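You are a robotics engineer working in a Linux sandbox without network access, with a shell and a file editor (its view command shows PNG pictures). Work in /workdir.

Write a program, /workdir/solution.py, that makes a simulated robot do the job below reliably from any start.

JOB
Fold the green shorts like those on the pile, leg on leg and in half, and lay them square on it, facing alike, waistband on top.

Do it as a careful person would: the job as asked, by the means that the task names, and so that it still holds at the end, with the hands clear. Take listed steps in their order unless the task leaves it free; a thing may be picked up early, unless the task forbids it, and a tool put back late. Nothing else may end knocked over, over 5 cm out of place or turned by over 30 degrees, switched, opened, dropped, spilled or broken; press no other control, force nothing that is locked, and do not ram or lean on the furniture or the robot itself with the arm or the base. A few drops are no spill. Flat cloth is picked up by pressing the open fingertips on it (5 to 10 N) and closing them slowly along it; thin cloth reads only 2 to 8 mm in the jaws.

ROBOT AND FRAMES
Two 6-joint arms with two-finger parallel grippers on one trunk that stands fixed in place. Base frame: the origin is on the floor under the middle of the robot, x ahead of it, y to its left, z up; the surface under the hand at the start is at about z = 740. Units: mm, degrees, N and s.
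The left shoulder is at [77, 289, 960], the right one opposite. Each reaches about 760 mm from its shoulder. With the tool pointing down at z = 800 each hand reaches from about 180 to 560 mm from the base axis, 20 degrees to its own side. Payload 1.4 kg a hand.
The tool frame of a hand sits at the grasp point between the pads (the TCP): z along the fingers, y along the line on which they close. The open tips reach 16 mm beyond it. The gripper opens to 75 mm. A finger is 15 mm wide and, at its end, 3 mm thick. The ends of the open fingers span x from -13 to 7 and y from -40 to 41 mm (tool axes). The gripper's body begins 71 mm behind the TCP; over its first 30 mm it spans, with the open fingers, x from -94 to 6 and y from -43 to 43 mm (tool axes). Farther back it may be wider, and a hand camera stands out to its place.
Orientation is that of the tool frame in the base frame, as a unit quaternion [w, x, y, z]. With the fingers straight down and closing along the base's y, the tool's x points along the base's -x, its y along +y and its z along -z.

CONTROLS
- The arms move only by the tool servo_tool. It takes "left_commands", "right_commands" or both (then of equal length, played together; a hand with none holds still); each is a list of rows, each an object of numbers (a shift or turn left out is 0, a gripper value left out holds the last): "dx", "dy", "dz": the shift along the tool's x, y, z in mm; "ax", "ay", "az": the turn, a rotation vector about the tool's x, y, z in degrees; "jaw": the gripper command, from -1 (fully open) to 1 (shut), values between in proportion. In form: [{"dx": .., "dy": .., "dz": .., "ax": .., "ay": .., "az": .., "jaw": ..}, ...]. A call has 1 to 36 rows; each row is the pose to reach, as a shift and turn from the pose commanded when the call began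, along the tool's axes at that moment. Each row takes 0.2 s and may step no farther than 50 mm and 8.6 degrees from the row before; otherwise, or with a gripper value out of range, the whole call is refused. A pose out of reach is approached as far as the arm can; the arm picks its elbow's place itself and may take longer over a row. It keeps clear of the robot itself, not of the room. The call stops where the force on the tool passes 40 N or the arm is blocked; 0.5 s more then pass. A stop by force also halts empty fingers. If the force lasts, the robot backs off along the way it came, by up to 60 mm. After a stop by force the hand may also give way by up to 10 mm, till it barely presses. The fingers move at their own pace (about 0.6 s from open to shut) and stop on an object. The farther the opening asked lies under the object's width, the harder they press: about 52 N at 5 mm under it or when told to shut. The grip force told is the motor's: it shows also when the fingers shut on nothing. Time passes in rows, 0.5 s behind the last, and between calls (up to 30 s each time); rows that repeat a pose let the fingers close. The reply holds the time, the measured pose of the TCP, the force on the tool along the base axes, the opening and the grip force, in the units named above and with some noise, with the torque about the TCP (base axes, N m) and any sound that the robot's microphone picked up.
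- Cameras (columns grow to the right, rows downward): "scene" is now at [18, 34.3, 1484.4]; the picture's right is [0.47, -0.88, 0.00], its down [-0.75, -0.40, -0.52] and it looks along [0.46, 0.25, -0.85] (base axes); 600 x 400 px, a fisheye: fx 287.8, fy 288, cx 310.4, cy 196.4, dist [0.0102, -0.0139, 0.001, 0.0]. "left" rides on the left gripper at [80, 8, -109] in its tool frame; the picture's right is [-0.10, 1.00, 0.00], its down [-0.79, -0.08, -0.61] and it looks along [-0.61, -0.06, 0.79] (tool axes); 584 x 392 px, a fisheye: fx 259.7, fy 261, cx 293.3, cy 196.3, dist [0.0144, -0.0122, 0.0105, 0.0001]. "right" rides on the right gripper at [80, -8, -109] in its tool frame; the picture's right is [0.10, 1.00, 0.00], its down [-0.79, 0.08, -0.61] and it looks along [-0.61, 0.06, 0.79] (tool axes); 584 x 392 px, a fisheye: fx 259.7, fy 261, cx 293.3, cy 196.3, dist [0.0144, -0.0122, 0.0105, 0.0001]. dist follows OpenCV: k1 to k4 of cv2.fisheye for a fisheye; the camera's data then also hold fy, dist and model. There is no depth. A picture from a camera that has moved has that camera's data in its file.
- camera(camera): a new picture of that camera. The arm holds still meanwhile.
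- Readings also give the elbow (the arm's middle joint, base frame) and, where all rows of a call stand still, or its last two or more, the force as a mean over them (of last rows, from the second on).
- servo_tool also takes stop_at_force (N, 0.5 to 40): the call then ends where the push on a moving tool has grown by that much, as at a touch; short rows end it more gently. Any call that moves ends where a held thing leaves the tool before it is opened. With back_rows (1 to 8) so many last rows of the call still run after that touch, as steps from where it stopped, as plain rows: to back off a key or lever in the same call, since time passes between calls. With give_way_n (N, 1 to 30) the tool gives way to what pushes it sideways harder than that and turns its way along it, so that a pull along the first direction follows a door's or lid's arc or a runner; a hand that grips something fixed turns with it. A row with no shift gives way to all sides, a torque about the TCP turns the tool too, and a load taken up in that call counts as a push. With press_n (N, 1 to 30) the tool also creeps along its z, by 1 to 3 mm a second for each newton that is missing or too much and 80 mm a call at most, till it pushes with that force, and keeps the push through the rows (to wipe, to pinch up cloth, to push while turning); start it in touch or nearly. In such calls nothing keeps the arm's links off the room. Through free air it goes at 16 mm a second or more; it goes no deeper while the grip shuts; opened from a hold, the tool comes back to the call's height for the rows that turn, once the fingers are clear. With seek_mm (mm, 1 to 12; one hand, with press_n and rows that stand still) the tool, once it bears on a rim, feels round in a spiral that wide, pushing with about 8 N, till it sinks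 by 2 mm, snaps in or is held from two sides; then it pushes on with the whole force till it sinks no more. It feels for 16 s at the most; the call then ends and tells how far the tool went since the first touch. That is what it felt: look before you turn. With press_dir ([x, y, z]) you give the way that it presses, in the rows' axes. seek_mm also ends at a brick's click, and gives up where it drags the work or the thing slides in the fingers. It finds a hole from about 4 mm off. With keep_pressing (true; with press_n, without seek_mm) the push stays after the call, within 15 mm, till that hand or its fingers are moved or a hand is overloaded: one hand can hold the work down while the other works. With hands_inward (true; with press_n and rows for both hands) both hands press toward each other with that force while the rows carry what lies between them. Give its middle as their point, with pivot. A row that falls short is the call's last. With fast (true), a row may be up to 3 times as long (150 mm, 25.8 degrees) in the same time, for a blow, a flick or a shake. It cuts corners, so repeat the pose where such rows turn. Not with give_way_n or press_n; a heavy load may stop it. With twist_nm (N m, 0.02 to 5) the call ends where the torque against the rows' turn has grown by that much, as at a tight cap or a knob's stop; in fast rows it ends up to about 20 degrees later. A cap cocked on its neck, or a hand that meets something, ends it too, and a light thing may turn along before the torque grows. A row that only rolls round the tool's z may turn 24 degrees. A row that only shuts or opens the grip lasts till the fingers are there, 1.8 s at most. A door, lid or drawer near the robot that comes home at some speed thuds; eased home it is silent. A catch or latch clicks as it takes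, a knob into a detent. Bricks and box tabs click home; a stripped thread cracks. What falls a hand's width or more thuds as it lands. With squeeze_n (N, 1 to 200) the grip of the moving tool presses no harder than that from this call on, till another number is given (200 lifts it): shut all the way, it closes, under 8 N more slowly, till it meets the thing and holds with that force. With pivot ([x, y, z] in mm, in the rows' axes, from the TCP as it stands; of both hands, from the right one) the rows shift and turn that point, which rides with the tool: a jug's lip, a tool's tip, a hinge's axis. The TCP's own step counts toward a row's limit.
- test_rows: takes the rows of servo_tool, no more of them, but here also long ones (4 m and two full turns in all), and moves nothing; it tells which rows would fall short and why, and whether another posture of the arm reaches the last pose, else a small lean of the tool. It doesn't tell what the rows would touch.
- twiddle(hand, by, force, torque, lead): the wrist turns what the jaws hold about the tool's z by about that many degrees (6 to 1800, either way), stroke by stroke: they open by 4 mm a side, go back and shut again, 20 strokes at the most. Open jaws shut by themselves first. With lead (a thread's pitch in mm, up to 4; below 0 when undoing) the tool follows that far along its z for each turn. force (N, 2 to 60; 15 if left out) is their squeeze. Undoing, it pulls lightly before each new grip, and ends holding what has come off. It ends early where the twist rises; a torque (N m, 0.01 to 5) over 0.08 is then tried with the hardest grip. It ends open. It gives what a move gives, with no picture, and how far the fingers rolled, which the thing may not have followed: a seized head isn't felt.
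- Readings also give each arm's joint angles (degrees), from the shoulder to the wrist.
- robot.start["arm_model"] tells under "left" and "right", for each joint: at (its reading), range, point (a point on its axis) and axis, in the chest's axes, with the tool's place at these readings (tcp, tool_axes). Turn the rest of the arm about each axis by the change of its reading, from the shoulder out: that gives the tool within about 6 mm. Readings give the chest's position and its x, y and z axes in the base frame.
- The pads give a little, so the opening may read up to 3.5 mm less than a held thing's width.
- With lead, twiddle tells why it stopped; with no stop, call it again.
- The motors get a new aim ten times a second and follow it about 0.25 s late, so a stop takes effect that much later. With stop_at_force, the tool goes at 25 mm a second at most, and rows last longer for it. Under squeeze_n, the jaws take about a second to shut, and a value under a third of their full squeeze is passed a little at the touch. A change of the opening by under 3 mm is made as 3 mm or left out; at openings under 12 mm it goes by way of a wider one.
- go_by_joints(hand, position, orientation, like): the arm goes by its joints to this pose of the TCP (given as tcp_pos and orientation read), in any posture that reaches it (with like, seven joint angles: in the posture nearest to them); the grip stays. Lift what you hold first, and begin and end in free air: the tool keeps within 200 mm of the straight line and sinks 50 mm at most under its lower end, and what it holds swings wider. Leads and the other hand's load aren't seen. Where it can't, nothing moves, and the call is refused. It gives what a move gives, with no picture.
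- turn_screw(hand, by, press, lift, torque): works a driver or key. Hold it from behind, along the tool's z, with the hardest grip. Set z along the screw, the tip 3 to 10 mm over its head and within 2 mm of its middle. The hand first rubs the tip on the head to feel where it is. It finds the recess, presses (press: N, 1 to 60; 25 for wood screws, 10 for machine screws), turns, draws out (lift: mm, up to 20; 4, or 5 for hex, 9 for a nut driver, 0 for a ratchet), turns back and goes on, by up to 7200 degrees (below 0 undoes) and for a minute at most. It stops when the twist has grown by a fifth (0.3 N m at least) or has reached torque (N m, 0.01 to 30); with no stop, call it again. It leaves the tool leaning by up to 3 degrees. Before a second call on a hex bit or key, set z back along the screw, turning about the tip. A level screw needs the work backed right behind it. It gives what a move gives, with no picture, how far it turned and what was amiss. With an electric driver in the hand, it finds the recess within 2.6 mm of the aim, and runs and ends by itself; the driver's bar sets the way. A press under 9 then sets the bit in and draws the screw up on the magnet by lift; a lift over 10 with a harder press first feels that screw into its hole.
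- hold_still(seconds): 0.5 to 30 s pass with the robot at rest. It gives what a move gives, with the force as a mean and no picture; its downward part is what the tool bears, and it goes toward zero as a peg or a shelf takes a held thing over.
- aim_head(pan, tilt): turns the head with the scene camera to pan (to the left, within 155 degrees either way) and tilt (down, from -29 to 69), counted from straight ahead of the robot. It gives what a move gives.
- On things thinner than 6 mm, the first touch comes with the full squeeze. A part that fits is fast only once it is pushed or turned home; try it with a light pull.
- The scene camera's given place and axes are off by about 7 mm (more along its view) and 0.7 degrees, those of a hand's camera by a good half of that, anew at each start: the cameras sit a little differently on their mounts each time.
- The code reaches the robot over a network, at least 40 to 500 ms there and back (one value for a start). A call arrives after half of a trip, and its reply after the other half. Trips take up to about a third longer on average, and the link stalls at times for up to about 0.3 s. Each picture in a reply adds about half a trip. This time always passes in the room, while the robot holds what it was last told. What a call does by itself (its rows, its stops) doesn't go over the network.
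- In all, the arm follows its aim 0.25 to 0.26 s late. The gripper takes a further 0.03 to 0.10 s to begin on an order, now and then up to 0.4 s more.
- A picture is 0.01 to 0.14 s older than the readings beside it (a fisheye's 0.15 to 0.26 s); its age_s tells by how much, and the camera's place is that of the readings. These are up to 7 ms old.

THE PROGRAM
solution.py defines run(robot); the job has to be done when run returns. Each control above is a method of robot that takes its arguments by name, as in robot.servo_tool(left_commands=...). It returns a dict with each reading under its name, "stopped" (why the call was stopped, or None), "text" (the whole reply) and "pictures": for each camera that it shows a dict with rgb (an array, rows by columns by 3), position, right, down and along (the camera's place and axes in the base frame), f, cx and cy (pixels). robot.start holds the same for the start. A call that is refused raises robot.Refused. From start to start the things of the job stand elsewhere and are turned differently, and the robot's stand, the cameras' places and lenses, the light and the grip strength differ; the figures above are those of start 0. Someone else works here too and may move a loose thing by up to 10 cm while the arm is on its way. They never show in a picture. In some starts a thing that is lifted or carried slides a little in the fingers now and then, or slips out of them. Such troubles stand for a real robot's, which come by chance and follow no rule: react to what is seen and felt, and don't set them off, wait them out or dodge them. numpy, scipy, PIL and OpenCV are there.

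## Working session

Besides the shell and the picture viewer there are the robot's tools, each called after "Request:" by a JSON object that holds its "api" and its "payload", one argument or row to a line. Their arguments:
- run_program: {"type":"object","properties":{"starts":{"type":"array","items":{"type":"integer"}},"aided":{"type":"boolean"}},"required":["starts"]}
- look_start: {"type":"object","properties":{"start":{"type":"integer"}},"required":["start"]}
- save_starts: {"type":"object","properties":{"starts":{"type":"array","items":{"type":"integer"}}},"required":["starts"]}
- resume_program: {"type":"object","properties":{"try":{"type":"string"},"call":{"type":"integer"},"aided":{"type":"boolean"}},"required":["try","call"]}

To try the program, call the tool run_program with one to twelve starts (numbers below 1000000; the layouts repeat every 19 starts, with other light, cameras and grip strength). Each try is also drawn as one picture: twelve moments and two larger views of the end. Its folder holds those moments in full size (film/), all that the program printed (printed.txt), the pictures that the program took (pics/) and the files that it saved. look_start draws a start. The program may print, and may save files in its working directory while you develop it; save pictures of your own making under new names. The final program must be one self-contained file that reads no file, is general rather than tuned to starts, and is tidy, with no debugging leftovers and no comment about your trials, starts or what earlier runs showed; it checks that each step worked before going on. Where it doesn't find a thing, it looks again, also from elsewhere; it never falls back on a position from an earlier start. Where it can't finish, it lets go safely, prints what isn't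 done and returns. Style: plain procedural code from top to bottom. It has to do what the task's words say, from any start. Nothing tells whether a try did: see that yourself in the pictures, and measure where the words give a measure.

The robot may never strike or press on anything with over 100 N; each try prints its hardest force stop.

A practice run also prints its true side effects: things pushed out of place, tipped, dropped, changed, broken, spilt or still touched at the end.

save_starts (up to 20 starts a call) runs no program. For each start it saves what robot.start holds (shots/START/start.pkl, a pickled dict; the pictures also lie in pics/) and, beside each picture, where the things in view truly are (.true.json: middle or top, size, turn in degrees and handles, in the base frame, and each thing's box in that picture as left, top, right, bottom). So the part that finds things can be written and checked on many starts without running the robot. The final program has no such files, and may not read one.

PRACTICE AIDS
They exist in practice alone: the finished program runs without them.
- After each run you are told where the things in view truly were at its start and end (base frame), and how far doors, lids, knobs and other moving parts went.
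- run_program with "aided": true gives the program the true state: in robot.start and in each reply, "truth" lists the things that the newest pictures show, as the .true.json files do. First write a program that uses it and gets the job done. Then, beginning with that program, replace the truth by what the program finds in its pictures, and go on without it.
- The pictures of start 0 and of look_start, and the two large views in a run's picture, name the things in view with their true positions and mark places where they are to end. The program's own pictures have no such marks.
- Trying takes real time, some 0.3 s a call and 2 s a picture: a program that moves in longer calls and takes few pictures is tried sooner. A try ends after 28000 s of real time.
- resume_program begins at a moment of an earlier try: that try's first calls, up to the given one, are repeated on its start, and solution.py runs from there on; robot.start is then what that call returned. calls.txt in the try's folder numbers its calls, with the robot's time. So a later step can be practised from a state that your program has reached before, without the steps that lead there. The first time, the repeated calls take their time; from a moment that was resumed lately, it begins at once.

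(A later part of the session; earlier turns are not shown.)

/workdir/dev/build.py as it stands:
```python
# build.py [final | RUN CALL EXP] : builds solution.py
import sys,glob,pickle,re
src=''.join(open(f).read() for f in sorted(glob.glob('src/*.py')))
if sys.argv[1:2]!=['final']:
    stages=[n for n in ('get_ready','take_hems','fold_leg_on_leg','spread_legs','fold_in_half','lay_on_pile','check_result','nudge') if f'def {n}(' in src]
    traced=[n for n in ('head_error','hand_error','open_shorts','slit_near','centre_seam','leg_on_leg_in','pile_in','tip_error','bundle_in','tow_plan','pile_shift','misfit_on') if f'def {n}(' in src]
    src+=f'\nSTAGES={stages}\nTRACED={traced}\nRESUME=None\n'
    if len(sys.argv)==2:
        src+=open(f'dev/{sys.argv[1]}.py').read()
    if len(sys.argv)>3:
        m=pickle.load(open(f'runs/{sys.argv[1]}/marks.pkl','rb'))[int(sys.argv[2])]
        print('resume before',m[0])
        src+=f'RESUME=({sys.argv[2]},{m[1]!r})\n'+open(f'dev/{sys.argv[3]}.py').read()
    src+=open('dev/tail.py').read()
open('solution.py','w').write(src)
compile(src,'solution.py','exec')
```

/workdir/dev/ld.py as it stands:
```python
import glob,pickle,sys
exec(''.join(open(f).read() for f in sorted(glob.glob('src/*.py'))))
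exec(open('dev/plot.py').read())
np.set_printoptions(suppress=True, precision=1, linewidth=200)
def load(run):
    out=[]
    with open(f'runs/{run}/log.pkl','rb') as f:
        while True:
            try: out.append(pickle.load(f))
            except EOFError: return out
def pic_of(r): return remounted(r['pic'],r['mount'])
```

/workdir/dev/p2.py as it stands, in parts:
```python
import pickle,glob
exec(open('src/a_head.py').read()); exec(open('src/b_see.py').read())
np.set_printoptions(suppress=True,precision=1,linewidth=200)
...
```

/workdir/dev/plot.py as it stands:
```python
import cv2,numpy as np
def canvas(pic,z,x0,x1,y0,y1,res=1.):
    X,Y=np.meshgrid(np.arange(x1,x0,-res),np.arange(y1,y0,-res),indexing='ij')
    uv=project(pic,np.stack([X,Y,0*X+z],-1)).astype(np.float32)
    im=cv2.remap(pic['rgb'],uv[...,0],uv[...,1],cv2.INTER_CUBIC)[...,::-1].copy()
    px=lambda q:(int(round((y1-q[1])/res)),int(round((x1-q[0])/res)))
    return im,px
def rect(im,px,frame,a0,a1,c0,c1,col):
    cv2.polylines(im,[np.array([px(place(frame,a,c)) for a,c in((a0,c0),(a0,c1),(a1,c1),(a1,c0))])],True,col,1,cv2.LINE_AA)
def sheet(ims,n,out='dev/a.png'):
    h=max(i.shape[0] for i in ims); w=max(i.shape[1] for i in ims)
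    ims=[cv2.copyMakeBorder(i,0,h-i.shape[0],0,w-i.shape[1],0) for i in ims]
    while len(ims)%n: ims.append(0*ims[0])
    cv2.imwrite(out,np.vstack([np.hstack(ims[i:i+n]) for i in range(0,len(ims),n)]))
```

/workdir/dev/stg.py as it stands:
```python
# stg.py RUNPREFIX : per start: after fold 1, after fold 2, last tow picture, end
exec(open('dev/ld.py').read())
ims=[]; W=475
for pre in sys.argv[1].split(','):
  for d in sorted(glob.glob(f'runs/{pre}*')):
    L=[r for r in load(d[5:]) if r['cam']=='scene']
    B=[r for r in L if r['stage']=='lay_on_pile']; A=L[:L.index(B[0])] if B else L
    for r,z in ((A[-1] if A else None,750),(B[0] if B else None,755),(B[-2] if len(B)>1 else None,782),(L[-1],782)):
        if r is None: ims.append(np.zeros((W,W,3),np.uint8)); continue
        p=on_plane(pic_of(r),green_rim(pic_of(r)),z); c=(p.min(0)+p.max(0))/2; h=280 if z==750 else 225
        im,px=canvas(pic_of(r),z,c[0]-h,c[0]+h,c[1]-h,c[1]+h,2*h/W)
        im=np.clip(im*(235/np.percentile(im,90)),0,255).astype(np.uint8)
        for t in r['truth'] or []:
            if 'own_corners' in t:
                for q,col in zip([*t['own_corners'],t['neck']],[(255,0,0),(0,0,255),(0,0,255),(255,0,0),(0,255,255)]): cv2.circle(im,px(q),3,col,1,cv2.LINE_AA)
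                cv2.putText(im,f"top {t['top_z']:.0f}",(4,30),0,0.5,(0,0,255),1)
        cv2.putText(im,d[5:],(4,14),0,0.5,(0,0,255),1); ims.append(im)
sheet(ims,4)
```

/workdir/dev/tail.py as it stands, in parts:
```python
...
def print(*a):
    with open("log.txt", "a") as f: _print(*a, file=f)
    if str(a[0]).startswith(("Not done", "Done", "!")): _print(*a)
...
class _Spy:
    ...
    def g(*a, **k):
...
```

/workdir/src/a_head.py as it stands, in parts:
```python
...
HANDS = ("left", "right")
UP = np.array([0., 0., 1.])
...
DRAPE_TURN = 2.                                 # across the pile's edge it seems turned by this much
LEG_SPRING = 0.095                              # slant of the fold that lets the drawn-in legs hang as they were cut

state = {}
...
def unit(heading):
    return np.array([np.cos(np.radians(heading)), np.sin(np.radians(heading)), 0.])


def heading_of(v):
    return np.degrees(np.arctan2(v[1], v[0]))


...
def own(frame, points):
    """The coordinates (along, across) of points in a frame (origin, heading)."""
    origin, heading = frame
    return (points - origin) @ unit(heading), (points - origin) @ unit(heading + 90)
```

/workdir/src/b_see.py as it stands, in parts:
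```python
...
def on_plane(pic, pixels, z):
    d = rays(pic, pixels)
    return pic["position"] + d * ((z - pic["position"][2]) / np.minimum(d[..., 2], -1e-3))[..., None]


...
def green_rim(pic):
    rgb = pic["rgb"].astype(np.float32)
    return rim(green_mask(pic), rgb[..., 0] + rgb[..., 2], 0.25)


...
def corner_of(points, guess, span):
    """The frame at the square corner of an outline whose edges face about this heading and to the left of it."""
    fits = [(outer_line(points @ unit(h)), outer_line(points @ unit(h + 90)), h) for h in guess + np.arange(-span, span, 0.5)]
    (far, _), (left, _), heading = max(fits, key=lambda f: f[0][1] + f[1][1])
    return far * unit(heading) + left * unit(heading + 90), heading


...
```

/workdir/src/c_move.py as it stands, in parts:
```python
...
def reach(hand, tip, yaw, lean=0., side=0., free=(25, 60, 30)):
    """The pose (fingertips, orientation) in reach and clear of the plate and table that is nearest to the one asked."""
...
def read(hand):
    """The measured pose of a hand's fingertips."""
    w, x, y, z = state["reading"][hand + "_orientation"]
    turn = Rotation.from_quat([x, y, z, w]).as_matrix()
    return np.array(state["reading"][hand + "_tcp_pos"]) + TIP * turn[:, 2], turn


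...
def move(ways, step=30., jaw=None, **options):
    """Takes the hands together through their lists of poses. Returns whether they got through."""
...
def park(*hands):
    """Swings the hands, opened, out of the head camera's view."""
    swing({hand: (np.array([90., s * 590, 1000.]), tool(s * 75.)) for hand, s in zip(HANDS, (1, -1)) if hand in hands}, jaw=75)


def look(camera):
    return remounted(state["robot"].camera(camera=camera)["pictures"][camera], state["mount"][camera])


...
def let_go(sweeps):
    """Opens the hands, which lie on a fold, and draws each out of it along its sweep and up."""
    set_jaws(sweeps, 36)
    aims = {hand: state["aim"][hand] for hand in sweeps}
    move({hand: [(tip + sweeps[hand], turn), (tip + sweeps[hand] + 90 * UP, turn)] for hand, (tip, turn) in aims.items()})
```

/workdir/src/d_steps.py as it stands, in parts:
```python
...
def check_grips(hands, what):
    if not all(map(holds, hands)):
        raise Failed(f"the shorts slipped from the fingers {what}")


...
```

View /workdir/dev/a.png

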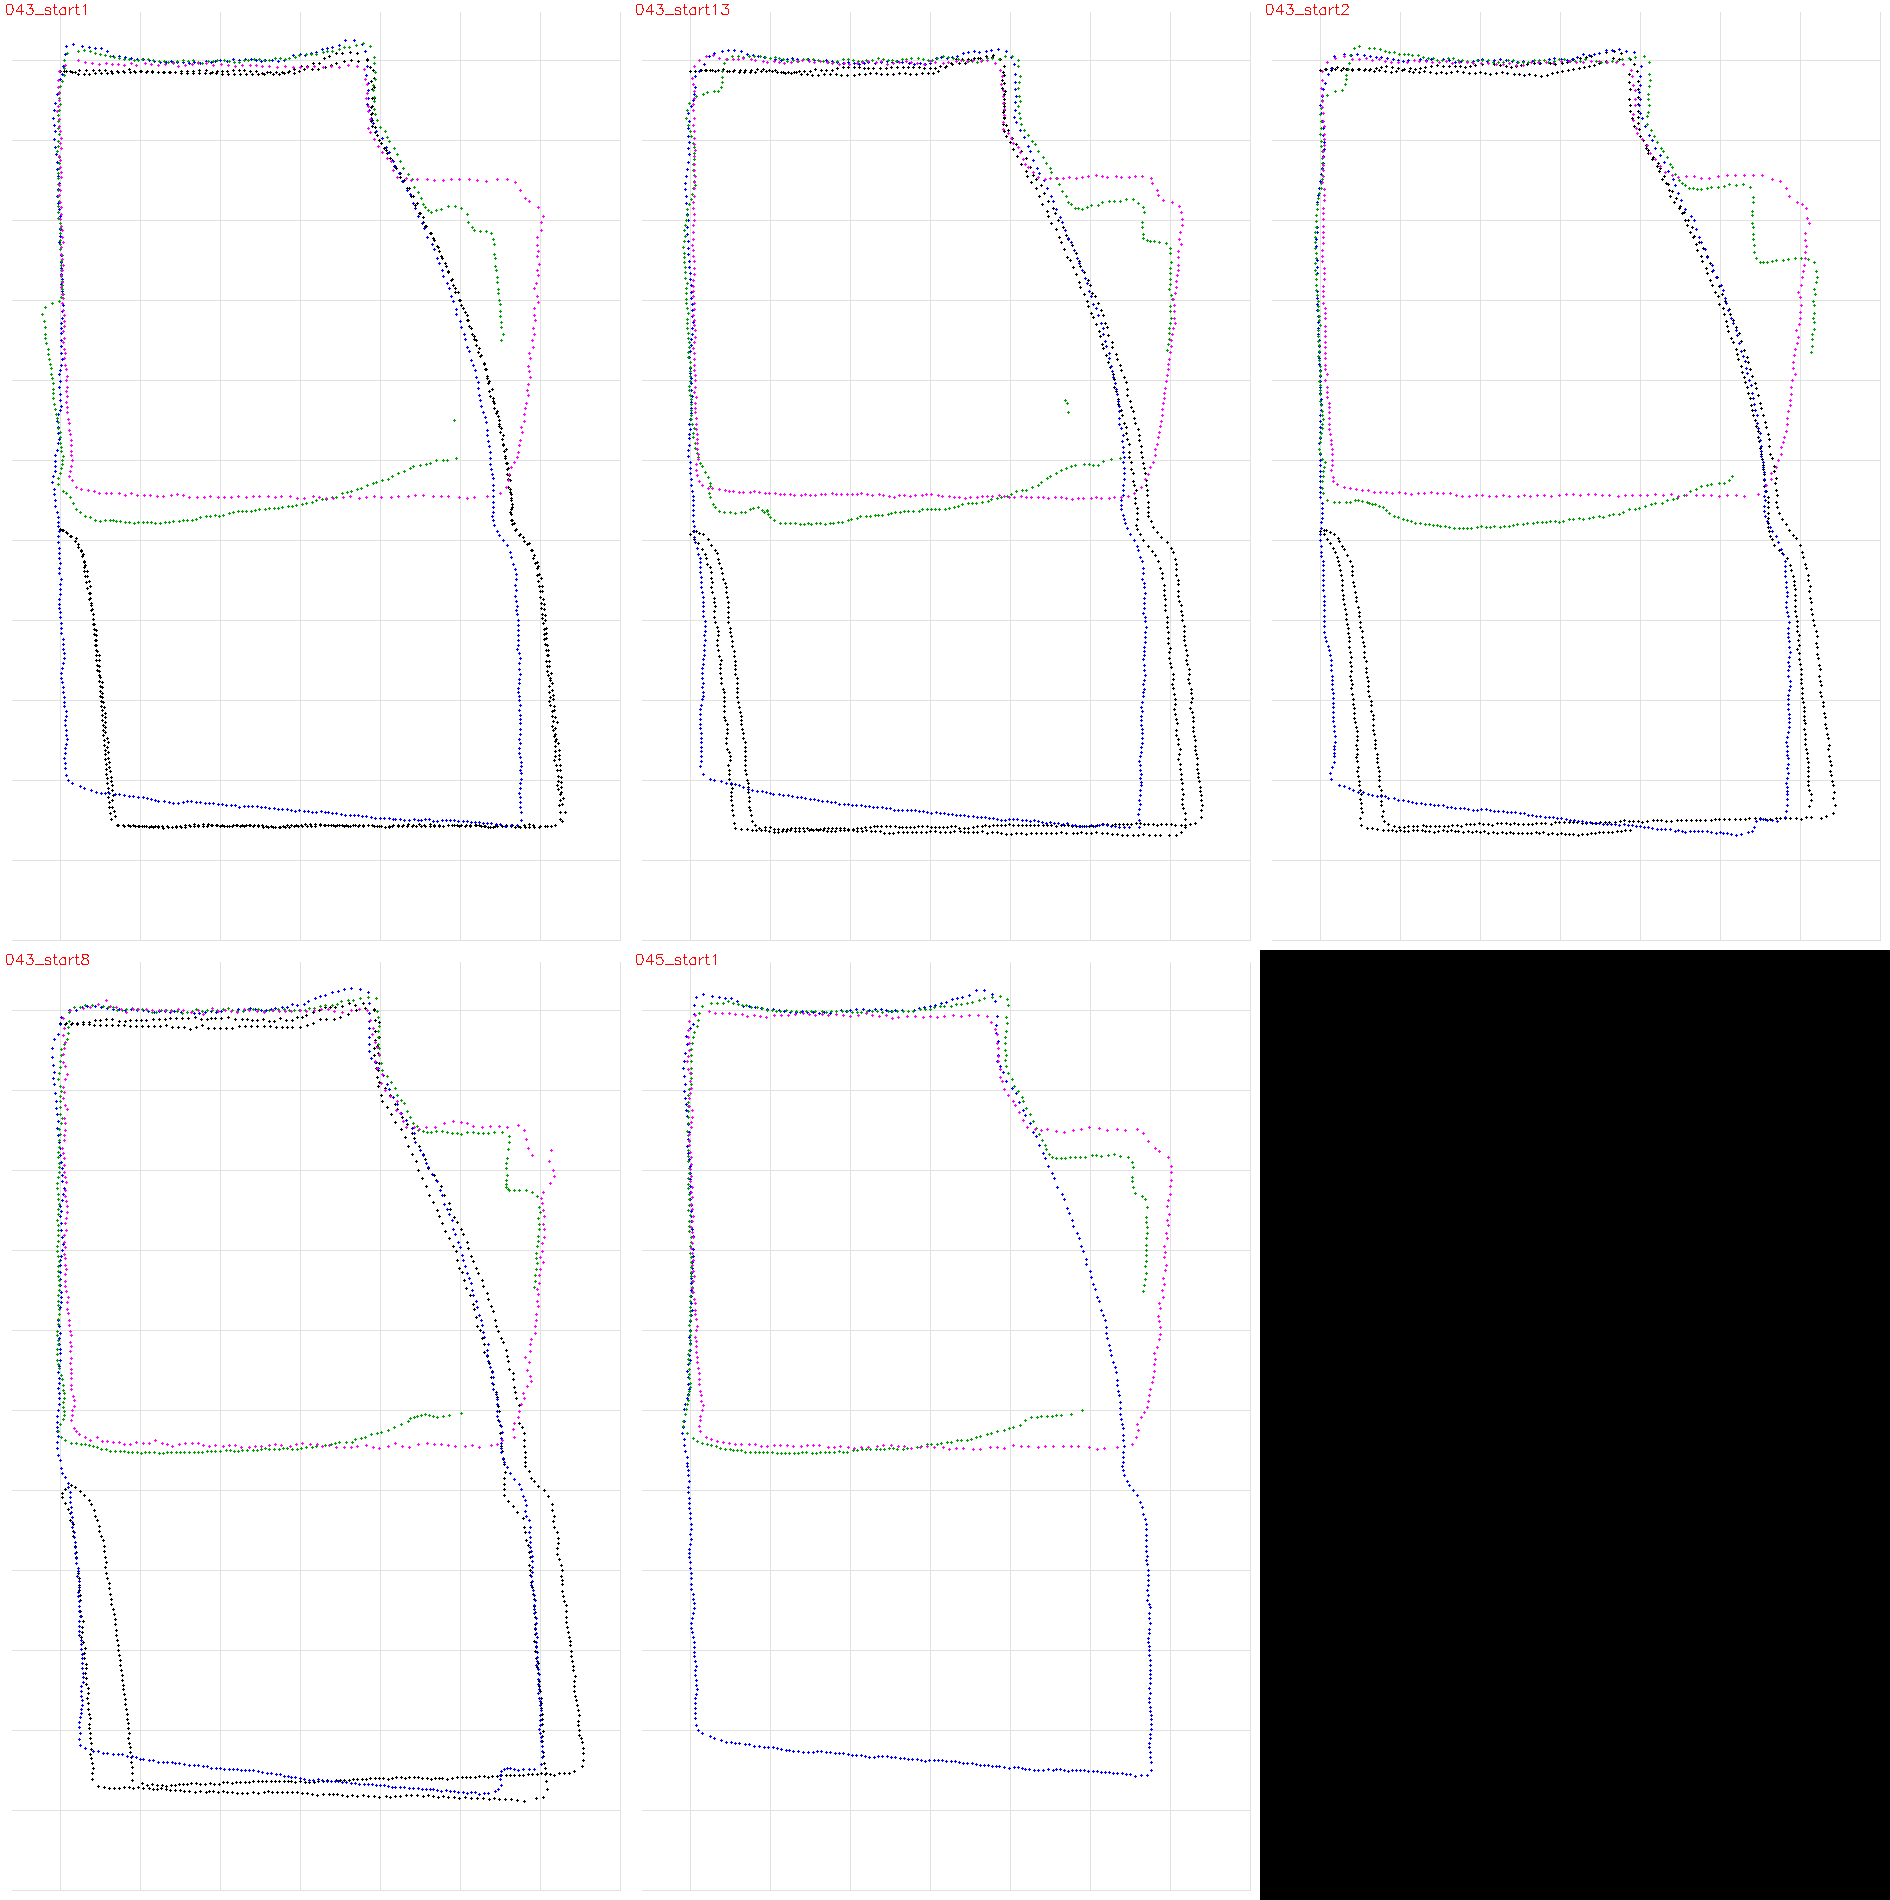

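```bash
cd /workdir && cat > dev/x4.py <<'E'
PULL,ZIG=34,0
def resumed(*a):
    left, right = (read(hand)[0] * [1, 1, 0] for hand in HANDS)
    span = np.linalg.norm(left - right)
    def carry(stations, step):
        ways = {"left": [], "right": []}
        for tip, line, side, left_lean, right_lean, pull in stations:
            ways["left"].append(reach("left", tip, line - 90, left_lean, side))
            ways["right"].append(reach("right", np.array(tip) + (span + pull) * unit(line - 90), line - 90, right_lean, side))
        move(ways, step)
    line = heading_of(left - right) - 90
    P=PULL; z=ZIG*unit(-72)
    carry([(left + 830 * UP, line, 0, 18, -15, 5), (left + [0, -8, 930], line + 1, 0, 16, -8, 10),
           (left + [30, -28, 1040], line + 4, 15, 14, 0, 15), ((570, 150, 1045), 18, 35, 12, 6, P)], 35)
    look("scene")
    carry([((560, 147, 1015), 18, 35, 12, 6, P), ((495, 126, 945)+z, 18, 35, 12, 6, P)],25)
    look("scene")
    carry([((375, 87, 888)+z/2, 18, 30, 12, 6, P)],25)
    look("scene")
    carry([((315, 67, 830), 18, 20, 18, -3, P), ((250, 47, 768), 18, 10, 18, -3, P)], 25)
    look("scene")
    let_go({"left": 22 * unit(198) + 8 * unit(108)})
    park("left")
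    state["stage"]="lay_on_pile"
    look("scene")
E
python3 dev/build.py 045_start1 70 x4; cat dev/sc.py; cat dev/hz.py
```

```text
resume before fold_in_half
# sc.py RUN [ncols] [i j k..] : rectified head pictures of a run
exec(open('dev/ld.py').read())
L=load(sys.argv[1]); n=int(sys.argv[2]); idx=[int(a) for a in sys.argv[3:]] or [i for i,r in enumerate(L) if r['cam']=='scene'][1:]
ims=[]
for i in idx:
    r=L[i]
    if r['cam']=='scene':
        wide=r['stage'] in ('lay_on_pile','check_result','nudge')
        im,px=canvas(pic_of(r),748,150,850,*((-850,250) if wide else (-400,500)),(1100 if wide else 900)/(1900//n))
    else: im=cv2.resize(r['pic']['rgb'][...,::-1],None,fx=1900//n/584,fy=1900//n/584)
    cv2.putText(im,f"#{i} c{r['n']} {r['stage']}",(4,14),0,0.5,(0,0,255),1); ims.append(im)
sheet(ims,n)
# hz.py RUN ncols idx.. : zoom on the fingertips in hand pictures
exec(open('dev/ld.py').read())
ims=[]
for run in sys.argv[1].split(','):
    L=load(run)
    for i in [int(a) for a in sys.argv[3:]] or [i for i,r in enumerate(L) if r['cam']!='scene']:
        r=L[i]; n=int(sys.argv[2]); w=1900//n
        im=cv2.resize(r['pic']['rgb'][50:290,175:415,::-1],(w,w),interpolation=cv2.INTER_CUBIC)
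        im=(255*(im/255.)**0.7).astype(np.uint8)
        cv2.putText(im,f"{run[:3]} #{i} w={r['reading'][r['cam']+'_width']}",(4,14),0,0.5,(0,0,255),1); ims.append(im)
sheet(ims,n)
```

Request:
{"api": "resume_program", "payload": {
  "try": "045_start1",
  "call": 70,
  "aided": true
}}

```text
start 1: the program ran to its end; ended at 138 s after 12 calls; force stops 0; side effects: porch shorts is still touched; picture: runs/046_start1/film.png
truly, at the start (base frame, mm): green shorts middle [528.0, -65.0, 743.0], its own corners (two of the hem, then the upper outer ends) [[272.0, 237.0, 746.0], [309.0, -396.0, 747.0], [781.0, -249.0, 747.0], [757.0, 143.0, 751.0]], the middle of its top edge [770.0, -51.0, 742.0], 100% lying open; folded beige shorts middle [385.0, -619.0, 764.0], turned -82.0 degrees; folded blue shorts middle [379.0, -616.0, 748.0], turned -84.0 degrees
truly, at the end (base frame, mm): green shorts middle [375.0, -40.0, 751.0], its own corners (two of the hem, then the upper outer ends) [[484.0, -165.0, 749.0], [470.0, -181.0, 742.0], [549.0, -53.0, 766.0], [540.0, -47.0, 747.0]], the middle of its top edge [492.0, 128.0, 756.0], 30% lying open; folded blue shorts middle [379.0, -616.0, 748.0], turned -84.0 degrees; folded beige shorts middle [385.0, -619.0, 764.0], turned -82.0 degrees
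```

```bash
cd /workdir && cut -c1-230 runs/046_start1/log.txt; cat > dev/raw.py <<'E'
# raw.py RUN ncols x0 x1 y0 y1 idx.. : crops of raw pictures
exec(open('dev/ld.py').read())
L=load(sys.argv[1]); n=int(sys.argv[2]); x0,x1,y0,y1=map(int,sys.argv[3:7]); ims=[]
for i in [int(a) for a in sys.argv[7:]] or range(len(L)):
    im=L[i]['pic']['rgb'][y0:y1,x0:x1,::-1]; f=1900//n/im.shape[1]
    im=cv2.resize(im,None,fx=f,fy=f,interpolation=cv2.INTER_CUBIC); cv2.putText(im,f"#{i} c{L[i]['n']}",(4,14),0,0.5,(0,0,255),1); ims.append(im)
sheet(ims,n)
E
python3 dev/raw.py 046_start1 3 200 420 50 280
```

```text
  71 servo t=122.2 [50s] L [ 566  143 1039] [-73  13  33] F=[-4  1 -4] M=0.01 w=10.0 g=45 | R [ 632  -63 1041] [-70   4  43] F=[ 1  1 -1] M=0.13 w=6.9 g=42  
  72 look#0 scene
        TRUTH green shorts {'centre': [599, 43, 937], 'top_z': 1063, 'own_corners': [[632, -109, 861], [614, -128, 868], [645, -15, 795], [603, -7, 785]], 'neck': [593, 164, 790]}
  73 servo t=124.5 [19s] L [494 117 935] [-73  13  33] F=[ 2 -3 -1] M=0.09 w=10.0 g=45 | R [559 -88 931] [-69   4  32] F=[ 0  2 -1] M=0.02 w=6.9 g=42  
  74 look#1 scene
        TRUTH green shorts {'centre': [536, 21, 836], 'top_z': 957, 'own_corners': [[561, -132, 751], [539, -151, 760], [648, -13, 747], [612, -11, 744]], 'neck': [580, 166, 746]}
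  75 servo t=126.6 [17s] L [377  76 884] [-73  14  29] F=[ 2 -3 -2] M=0.08 w=10.0 g=45 | R [ 440 -126  883] [-70   4  29] F=[2 3 0] M=0.01 w=6.9 g=41  
  76 look#2 scene
        TRUTH green shorts {'centre': [448, -12, 800], 'top_z': 907, 'own_corners': [[532, -147, 745], [513, -167, 742], [600, -38, 763], [581, -33, 746]], 'neck': [543, 145, 752]}
  77 servo t=129.3 [18s] L [259  35 777] [-73  18   8] F=[ 1 -2  1] M=-0.00 w=9.9 g=44 | R [ 327 -165  775] [-71  -5  12] F=[0 2 1] M=-0.03 w=6.9 g=41  
  78 look#3 scene
        TRUTH green shorts {'centre': [376, -37, 753], 'top_z': 804, 'own_corners': [[483, -164, 750], [469, -180, 742], [548, -52, 767], [539, -47, 747]], 'neck': [493, 130, 755]}
        TRUTH folded blue shorts {'centre': [379, -616, 748], 'yaw': -84}
        TRUTH folded beige shorts {'centre': [385, -619, 764], 'yaw': -82}
  79 servo t=130.5 [9s] L [257  38 775] [-72  18   8] F=[ 0 -1  1] M=0.01 w=35.9 g=0  
  80 servo t=131.9 [9s] L [227  51 853] [-72  15   7] F=[ 0 -1 -2] M=0.01 w=35.9 g=0  
  81 servo t=137.5 [40s] L [ 89 594 999] [75  1  0] F=[ 0 -3 -2] M=-0.03 w=74.9 g=0  
  82 look#4 scene
        TRUTH green shorts {'centre': [375, -40, 751], 'top_z': 804, 'own_corners': [[484, -165, 749], [470, -181, 742], [549, -53, 766], [540, -47, 747]], 'neck': [492, 128, 756]}
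```

View /workdir/dev/a.png

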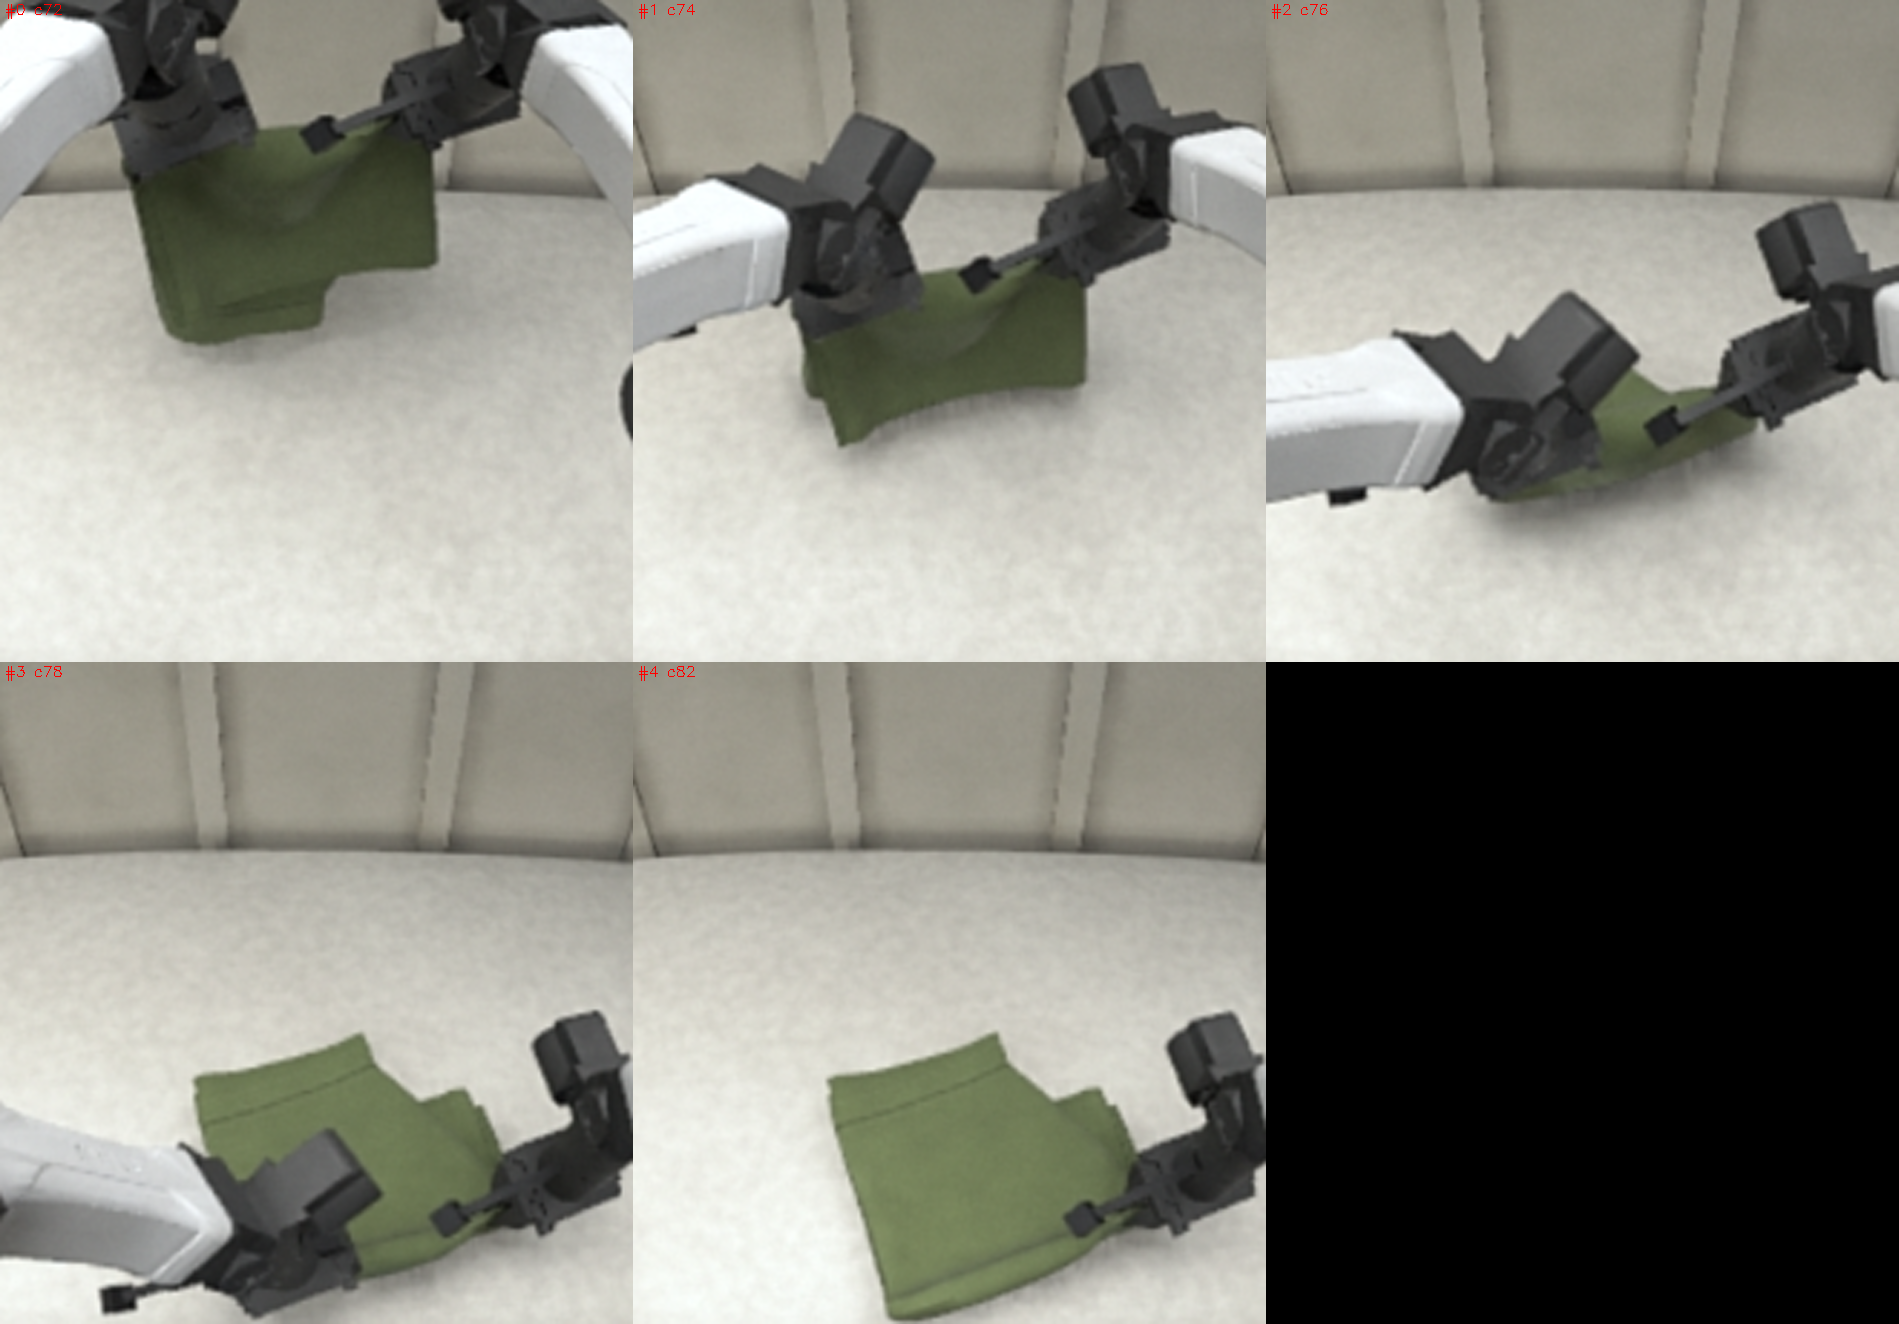

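```bash
cd /workdir && cat > dev/x4.py <<'E'
PULL,ZIG=24,30
def resumed(*a):
    left, right = (read(hand)[0] * [1, 1, 0] for hand in HANDS)
    span = np.linalg.norm(left - right)
    def carry(stations, step):
        ways = {"left": [], "right": []}
        for tip, line, side, left_lean, right_lean, pull in stations:
            ways["left"].append(reach("left", tip, line - 90, left_lean, side))
            ways["right"].append(reach("right", np.array(tip) + (span + pull) * unit(line - 90), line - 90, right_lean, side))
        move(ways, step)
    line = heading_of(left - right) - 90
    P=PULL; z=ZIG*unit(-72)
    carry([(left + 830 * UP, line, 0, 18, -15, 5), (left + [0, -8, 930], line + 1, 0, 16, -8, 10),
           (left + [30, -28, 1040], line + 4, 15, 14, 0, 15), ((570, 150, 1045), 18, 35, 12, 6, P)], 35)
    carry([((560, 147, 1005), 18, 35, 12, 6, P), ((520, 134, 965)+z, 18, 35, 12, 6, P)],25)
    look("scene")
    carry([((455, 113, 920)+z, 18, 35, 12, 6, P)],25)
    look("scene")
    carry([((375, 87, 865)+z/3, 18, 30, 12, 6, P)],25)
    look("scene")
    carry([((315, 67, 815), 18, 20, 18, -3, P), ((265, 52, 768), 18, 10, 18, -3, P)], 25)
    let_go({"left": 22 * unit(198) + 8 * unit(108)})
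    park("left")
    state["stage"]="lay_on_pile"
    look("scene")
E
cat > dev/tr.py <<'E'
# tr.py RUNPREFIX : true corners in the frame of the neck, heading from the outline
exec(open('dev/ld.py').read())
for pre in sys.argv[1].split(','):
  for d in sorted(glob.glob(f'runs/{pre}*')):
    L=[r for r in load(d[5:]) if r['cam']=='scene']; h=15
    for r in L:
        t=[t for t in r['truth'] or [] if 'neck' in t]
        if not t or r['stage'] in ('get_ready','take_hems'): continue
        t=t[0]; P=on_plane(pic_of(r),green_rim(pic_of(r)),t['neck'][2]); g=corner_of(P,h,40); h=g[1]
        q=np.array([*t['own_corners'],t['neck']],float); a,c=own(g,q)
        print(d[5:],r['n'],f'h {h:.1f}',' '.join(f'({x:.0f},{y:.0f})' for x,y in zip(a,c)),'left',round(own(g,P)[1].max()),'top',t['top_z'])
E
python3 dev/build.py 045_start1 70 x4
```

```text
resume before fold_in_half
```

Request:
{"api": "resume_program", "payload": {
  "try": "045_start1",
  "call": 70,
  "aided": true
}}

```text
start 1: the program ran to its end; ended at 138 s after 12 calls; force stops 0; side effects: porch shorts is still touched; picture: runs/047_start1/film.png
truly, at the start (base frame, mm): green shorts middle [528.0, -65.0, 743.0], its own corners (two of the hem, then the upper outer ends) [[272.0, 237.0, 746.0], [309.0, -396.0, 747.0], [781.0, -249.0, 747.0], [757.0, 143.0, 751.0]], the middle of its top edge [770.0, -51.0, 742.0], 100% lying open; folded beige shorts middle [385.0, -619.0, 764.0], turned -82.0 degrees; folded blue shorts middle [379.0, -616.0, 748.0], turned -84.0 degrees
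truly, at the end (base frame, mm): green shorts middle [388.0, -28.0, 751.0], its own corners (two of the hem, then the upper outer ends) [[493.0, -160.0, 750.0], [479.0, -179.0, 742.0], [561.0, -43.0, 767.0], [555.0, -33.0, 747.0]], the middle of its top edge [507.0, 139.0, 758.0], 30% lying open; folded blue shorts middle [379.0, -616.0, 748.0], turned -84.0 degrees
```

```bash
cd /workdir && cut -c1-230 runs/047_start1/log.txt; python3 dev/tr.py 045,046,047; python3 dev/raw.py 047_start1 4 200 420 50 280
```

```text
  71 servo t=122.0 [40s] L [ 565  147 1039] [-73  12  33] F=[-3  1 -4] M=0.04 w=10.0 g=45 | R [ 629  -57 1036] [-71   5  42] F=[-5 -1 -3] M=0.12 w=6.9 g=42  
  72 servo t=123.9 [13s] L [527 102 953] [-73  12  33] F=[ 2 -2  0] M=0.07 w=10.0 g=45 | R [ 593 -101  951] [-71   5  33] F=[3 3 0] M=0.02 w=6.9 g=42  
  73 look#0 scene
        TRUTH green shorts {'centre': [567, 6, 852], 'top_z': 975, 'own_corners': [[600, -146, 771], [577, -167, 780], [664, -34, 745], [635, -23, 741]], 'neck': [596, 147, 748]}
  74 servo t=125.6 [11s] L [464  79 911] [-73  12  33] F=[ 2 -3 -1] M=0.08 w=10.0 g=45 | R [ 528 -122  910] [-71   5  33] F=[2 2 0] M=0.05 w=6.9 g=41  
  75 look#1 scene
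        TRUTH green shorts {'centre': [522, -9, 819], 'top_z': 934, 'own_corners': [[553, -161, 741], [531, -182, 742], [663, -33, 753], [635, -23, 742]], 'neck': [592, 145, 753]}
  76 servo t=127.5 [12s] L [381  73 861] [-72  13  29] F=[ 1 -2 -1] M=-0.01 w=10.0 g=45 | R [ 442 -129  860] [-70   4  29] F=[ 2  1 -1] M=0.02 w=6.9 g=41  
  77 look#2 scene
        TRUTH green shorts {'centre': [461, -15, 786], 'top_z': 886, 'own_corners': [[540, -156, 750], [525, -177, 742], [615, -49, 765], [605, -38, 746]], 'neck': [575, 138, 755]}
  78 servo t=129.9 [17s] L [273  44 776] [-72  20  11] F=[ 0 -2  2] M=0.03 w=9.9 g=44 | R [ 338 -154  775] [-71  -4  12] F=[-2  2  1] M=-0.10 w=6.9 g=42  
  79 servo t=131.0 [8s] L [271  47 774] [-72  19  11] F=[1 0 0] M=-0.01 w=35.9 g=0  
  80 servo t=132.4 [12s] L [240  55 852] [-72  17  10] F=[ 0 -1 -2] M=0.02 w=35.9 g=0  
  81 servo t=137.8 [38s] L [  88  591 1002] [75  1  0] F=[-1 -1 -2] M=-0.00 w=74.9 g=0  
  82 look#3 scene
        TRUTH green shorts {'centre': [388, -28, 751], 'top_z': 803, 'own_corners': [[493, -160, 750], [479, -179, 742], [561, -43, 767], [555, -33, 747]], 'neck': [507, 139, 758]}
        TRUTH folded blue shorts {'centre': [379, -616, 748], 'yaw': -84}
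045_start1 55 h 6.0 (-473,-271) (-476,-286) (8,-193) (9,-182) (13,-2) left 5 top 767.0
045_start1 56 h 6.0 (-473,-271) (-476,-286) (8,-193) (9,-182) (13,-2) left 5 top 767.0
045_start1 76 h 17.0 (-92,-281) (-110,-292) (4,-197) (-3,-187) (5,-6) left 4 top 802.0
045_start1 78 h -19.0 (-7,-104) (4,-127) (-93,-1) (-103,-8) (-284,-1) left 1 top 859.0
045_start1 80 h -27.0 (-15,-98) (-2,-119) (-102,-1) (-112,-6) (-294,-1) left 1 top 853.0
045_start1 82 h -55.0 (-8,-99) (4,-122) (-94,2) (-105,-4) (-287,1) left 5 top 850.0
045_start1 84 h -68.5 (-33,-96) (-23,-111) (-113,5) (-124,0) (-304,4) left 7 top 857.0
045_start1 86 h -70.5 (-46,-88) (-39,-101) (-121,7) (-136,0) (-314,4) left 6 top 864.0
045_start1 88 h -74.0 (-23,-80) (-15,-87) (-98,7) (-114,-1) (-290,7) left 8 top 841.0
045_start1 90 h -77.5 (-29,-72) (-22,-79) (-108,11) (-125,1) (-302,-0) left 12 top 833.0
045_start1 92 h -78.0 (-25,-75) (-18,-83) (-102,5) (-121,-4) (-295,-4) left 6 top 824.0
045_start1 94 h -80.5 (12,-81) (19,-89) (-60,7) (-80,8) (-253,9) left 7 top 822.0
045_start1 96 h -81.5 (16,-80) (23,-87) (-56,7) (-76,9) (-250,8) left 6 top 819.0
045_start1 98 h -81.5 (16,-81) (24,-87) (-55,7) (-75,8) (-249,8) left 7 top 819.0
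045_start1 103 h -82.5 (16,-79) (22,-86) (-57,6) (-77,9) (-251,7) left 6 top 804.0
046_start1 72 h 17.0 (-338,-277) (-361,-290) (-298,-191) (-336,-171) (-296,-5) left 2 top 1063.0
046_start1 74 h 22.0 (-190,-265) (-217,-274) (-65,-187) (-97,-172) (-61,4) left 14 top 957.0
046_start1 76 h -13.0 (15,-90) (1,-114) (57,31) (37,32) (-40,197) left 12 top 907.0
046_start1 78 h 16.0 (-87,-283) (-105,-295) (7,-193) (-1,-186) (4,-3) left 2 top 804.0
046_start1 82 h 18.0 (-91,-282) (-109,-293) (6,-196) (-1,-187) (7,-6) left 3 top 804.0
047_start1 73 h 11.5 (-202,-282) (-229,-298) (-117,-185) (-143,-169) (-148,5) left 6 top 975.0
047_start1 75 h 23.0 (-128,-271) (-157,-282) (23,-196) (1,-176) (27,-5) left 6 top 934.0
047_start1 77 h -14.0 (24,-245) (15,-269) (71,-123) (59,-115) (-13,49) left 21 top 886.0
047_start1 82 h 17.5 (-94,-287) (-113,-301) (6,-196) (3,-185) (9,-6) left 3 top 803.0
```

View /workdir/dev/a.png

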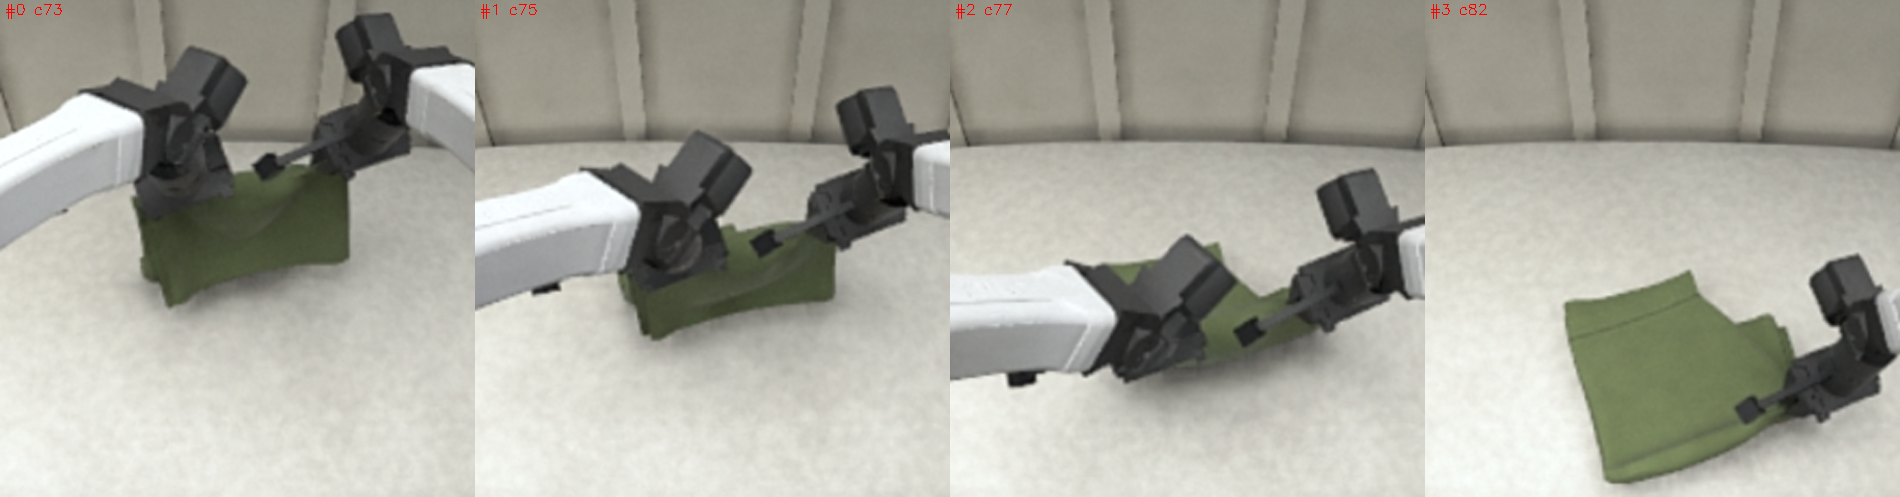

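```bash
cd /workdir && python3 - <<'E'
s=open('src/d_steps.py').read()
old=s[s.index("    carry([(left + 830 * UP, line, 0, 18, -15, 5)"):s.index('    let_go({"left": 22 * unit(198)')]
new='''    carry([(left + 830 * UP, line, 0, 18, -15, 5), (left + [0, -8, 930], line + 1, 0, 16, -8, 10),
           (left + [30, -28, 1040], line + 4, 15, 14, 0, 15), ((570, 150, 1045), 18, 35, 12, 6, 22)], 35)
    check_grips(HANDS, "as they were lifted")
    carry([((560, 147, 1005), 18, 35, 12, 6, 22), ((529, 105, 965), 18, 35, 12, 6, 22), ((464, 84, 920), 18, 35, 12, 6, 22),
           ((378, 72, 865), 18, 30, 12, 6, 22), ((313, 67, 815), 18, 20, 18, -3, 22), ((260, 60, 768), 18, 10, 18, -3, 22)], 25)
'''
s=s.replace(old,new)
open('src/d_steps.py','w').write(s)
s=open('src/a_head.py').read()
s=s.replace("LEG_SPRING = 0.095 ","LEG_SPRING = 0.15  ")
open('src/a_head.py','w').write(s)
E
python3 dev/build.py 043_start1 54 x3
```

```text
resume before fold_in_half
```

Request:
{"api": "resume_program", "payload": {
  "try": "043_start1",
  "call": 54,
  "aided": true
}}

```text
start 1: the program ran to its end; ended at 161 s after 47 calls; force stops 0; side effects: none; picture: runs/048_start1/film.png
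truly, at the start (base frame, mm): green shorts middle [528.0, -65.0, 743.0], its own corners (two of the hem, then the upper outer ends) [[272.0, 237.0, 746.0], [309.0, -396.0, 747.0], [781.0, -249.0, 747.0], [757.0, 143.0, 751.0]], the middle of its top edge [770.0, -51.0, 742.0], 100% lying open; folded beige shorts middle [385.0, -619.0, 764.0], turned -82.0 degrees; folded blue shorts middle [379.0, -616.0, 748.0], turned -84.0 degrees
truly, at the end (base frame, mm): green shorts middle [350.0, -601.0, 781.0], its own corners (two of the hem, then the upper outer ends) [[424.0, -762.0, 784.0], [420.0, -759.0, 774.0], [516.0, -646.0, 790.0], [518.0, -620.0, 779.0]], the middle of its top edge [490.0, -453.0, 792.0], 31% lying open; folded beige shorts middle [385.0, -619.0, 764.0], turned -82.0 degrees; folded blue shorts middle [379.0, -616.0, 748.0], turned -84.0 degrees
truly, parts that move: radio volume knob turns from 0 (shut) to 270 (open) degrees: 0 at the start, 0 to 0 on the way, 0 at the end; radio tuning knob turns from 0 (shut) to 270 (open) degrees: 0 at the start, 0 to 0 on the way, 0 at the end
```

```bash
cd /workdir && python3 dev/sk.py 048; python3 dev/fin.py 048 3; cp dev/a.png dev/b.png;  python3 dev/stg.py 048; python3 -c "
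import cv2,numpy as np
a=cv2.imread('dev/a.png'); b=cv2.imread('dev/b.png'); b=b[:,:633]; b=cv2.resize(b,(int(633*475/b.shape[0]),475))
cv2.imwrite('dev/a.png',np.hstack([a[:,:1425],b[:,:515]]))"
```

```text
048_start1 W1 288 hems [[-475.0, -274.0], [-477.0, -289.0]] L [-247.  -23.] R [-283. -240.] slant 0.169 -> L [-241.  -25.] R [-278. -235.] slant 0.176 7.6 8.4 | h 23.0 hems [[-122.0, -310.0], [-135.0, -317.0]] L 264 left 5
runs/048_start1 centre [-32.2  22.7] corners [[19.0, -147.0], [15.0, -144.0], [126.0, -45.0], [132.0, -20.0], [127.0, 150.0]] top 812.0Traceback (most recent call last):
  File "<string>", line 4, in <module>
    cv2.imwrite('dev/a.png',np.hstack([a[:,:1425],b[:,:515]]))
                            ~~~~~~~~~^^^^^^^^^^^^^^^^^^^^^^^^
    return _nx.concatenate(arrs, 1, dtype=dtype, casting=casting)
           ~~~~~~~~~~~~~~~^^^^^^^^^^^^^^^^^^^^^^^^^^^^^^^^^^^^^^^
ValueError: all the input array dimensions except for the concatenation axis must match exactly, but along dimension 0, the array at index 0 has size 476 and the array at index 1 has size 475
```

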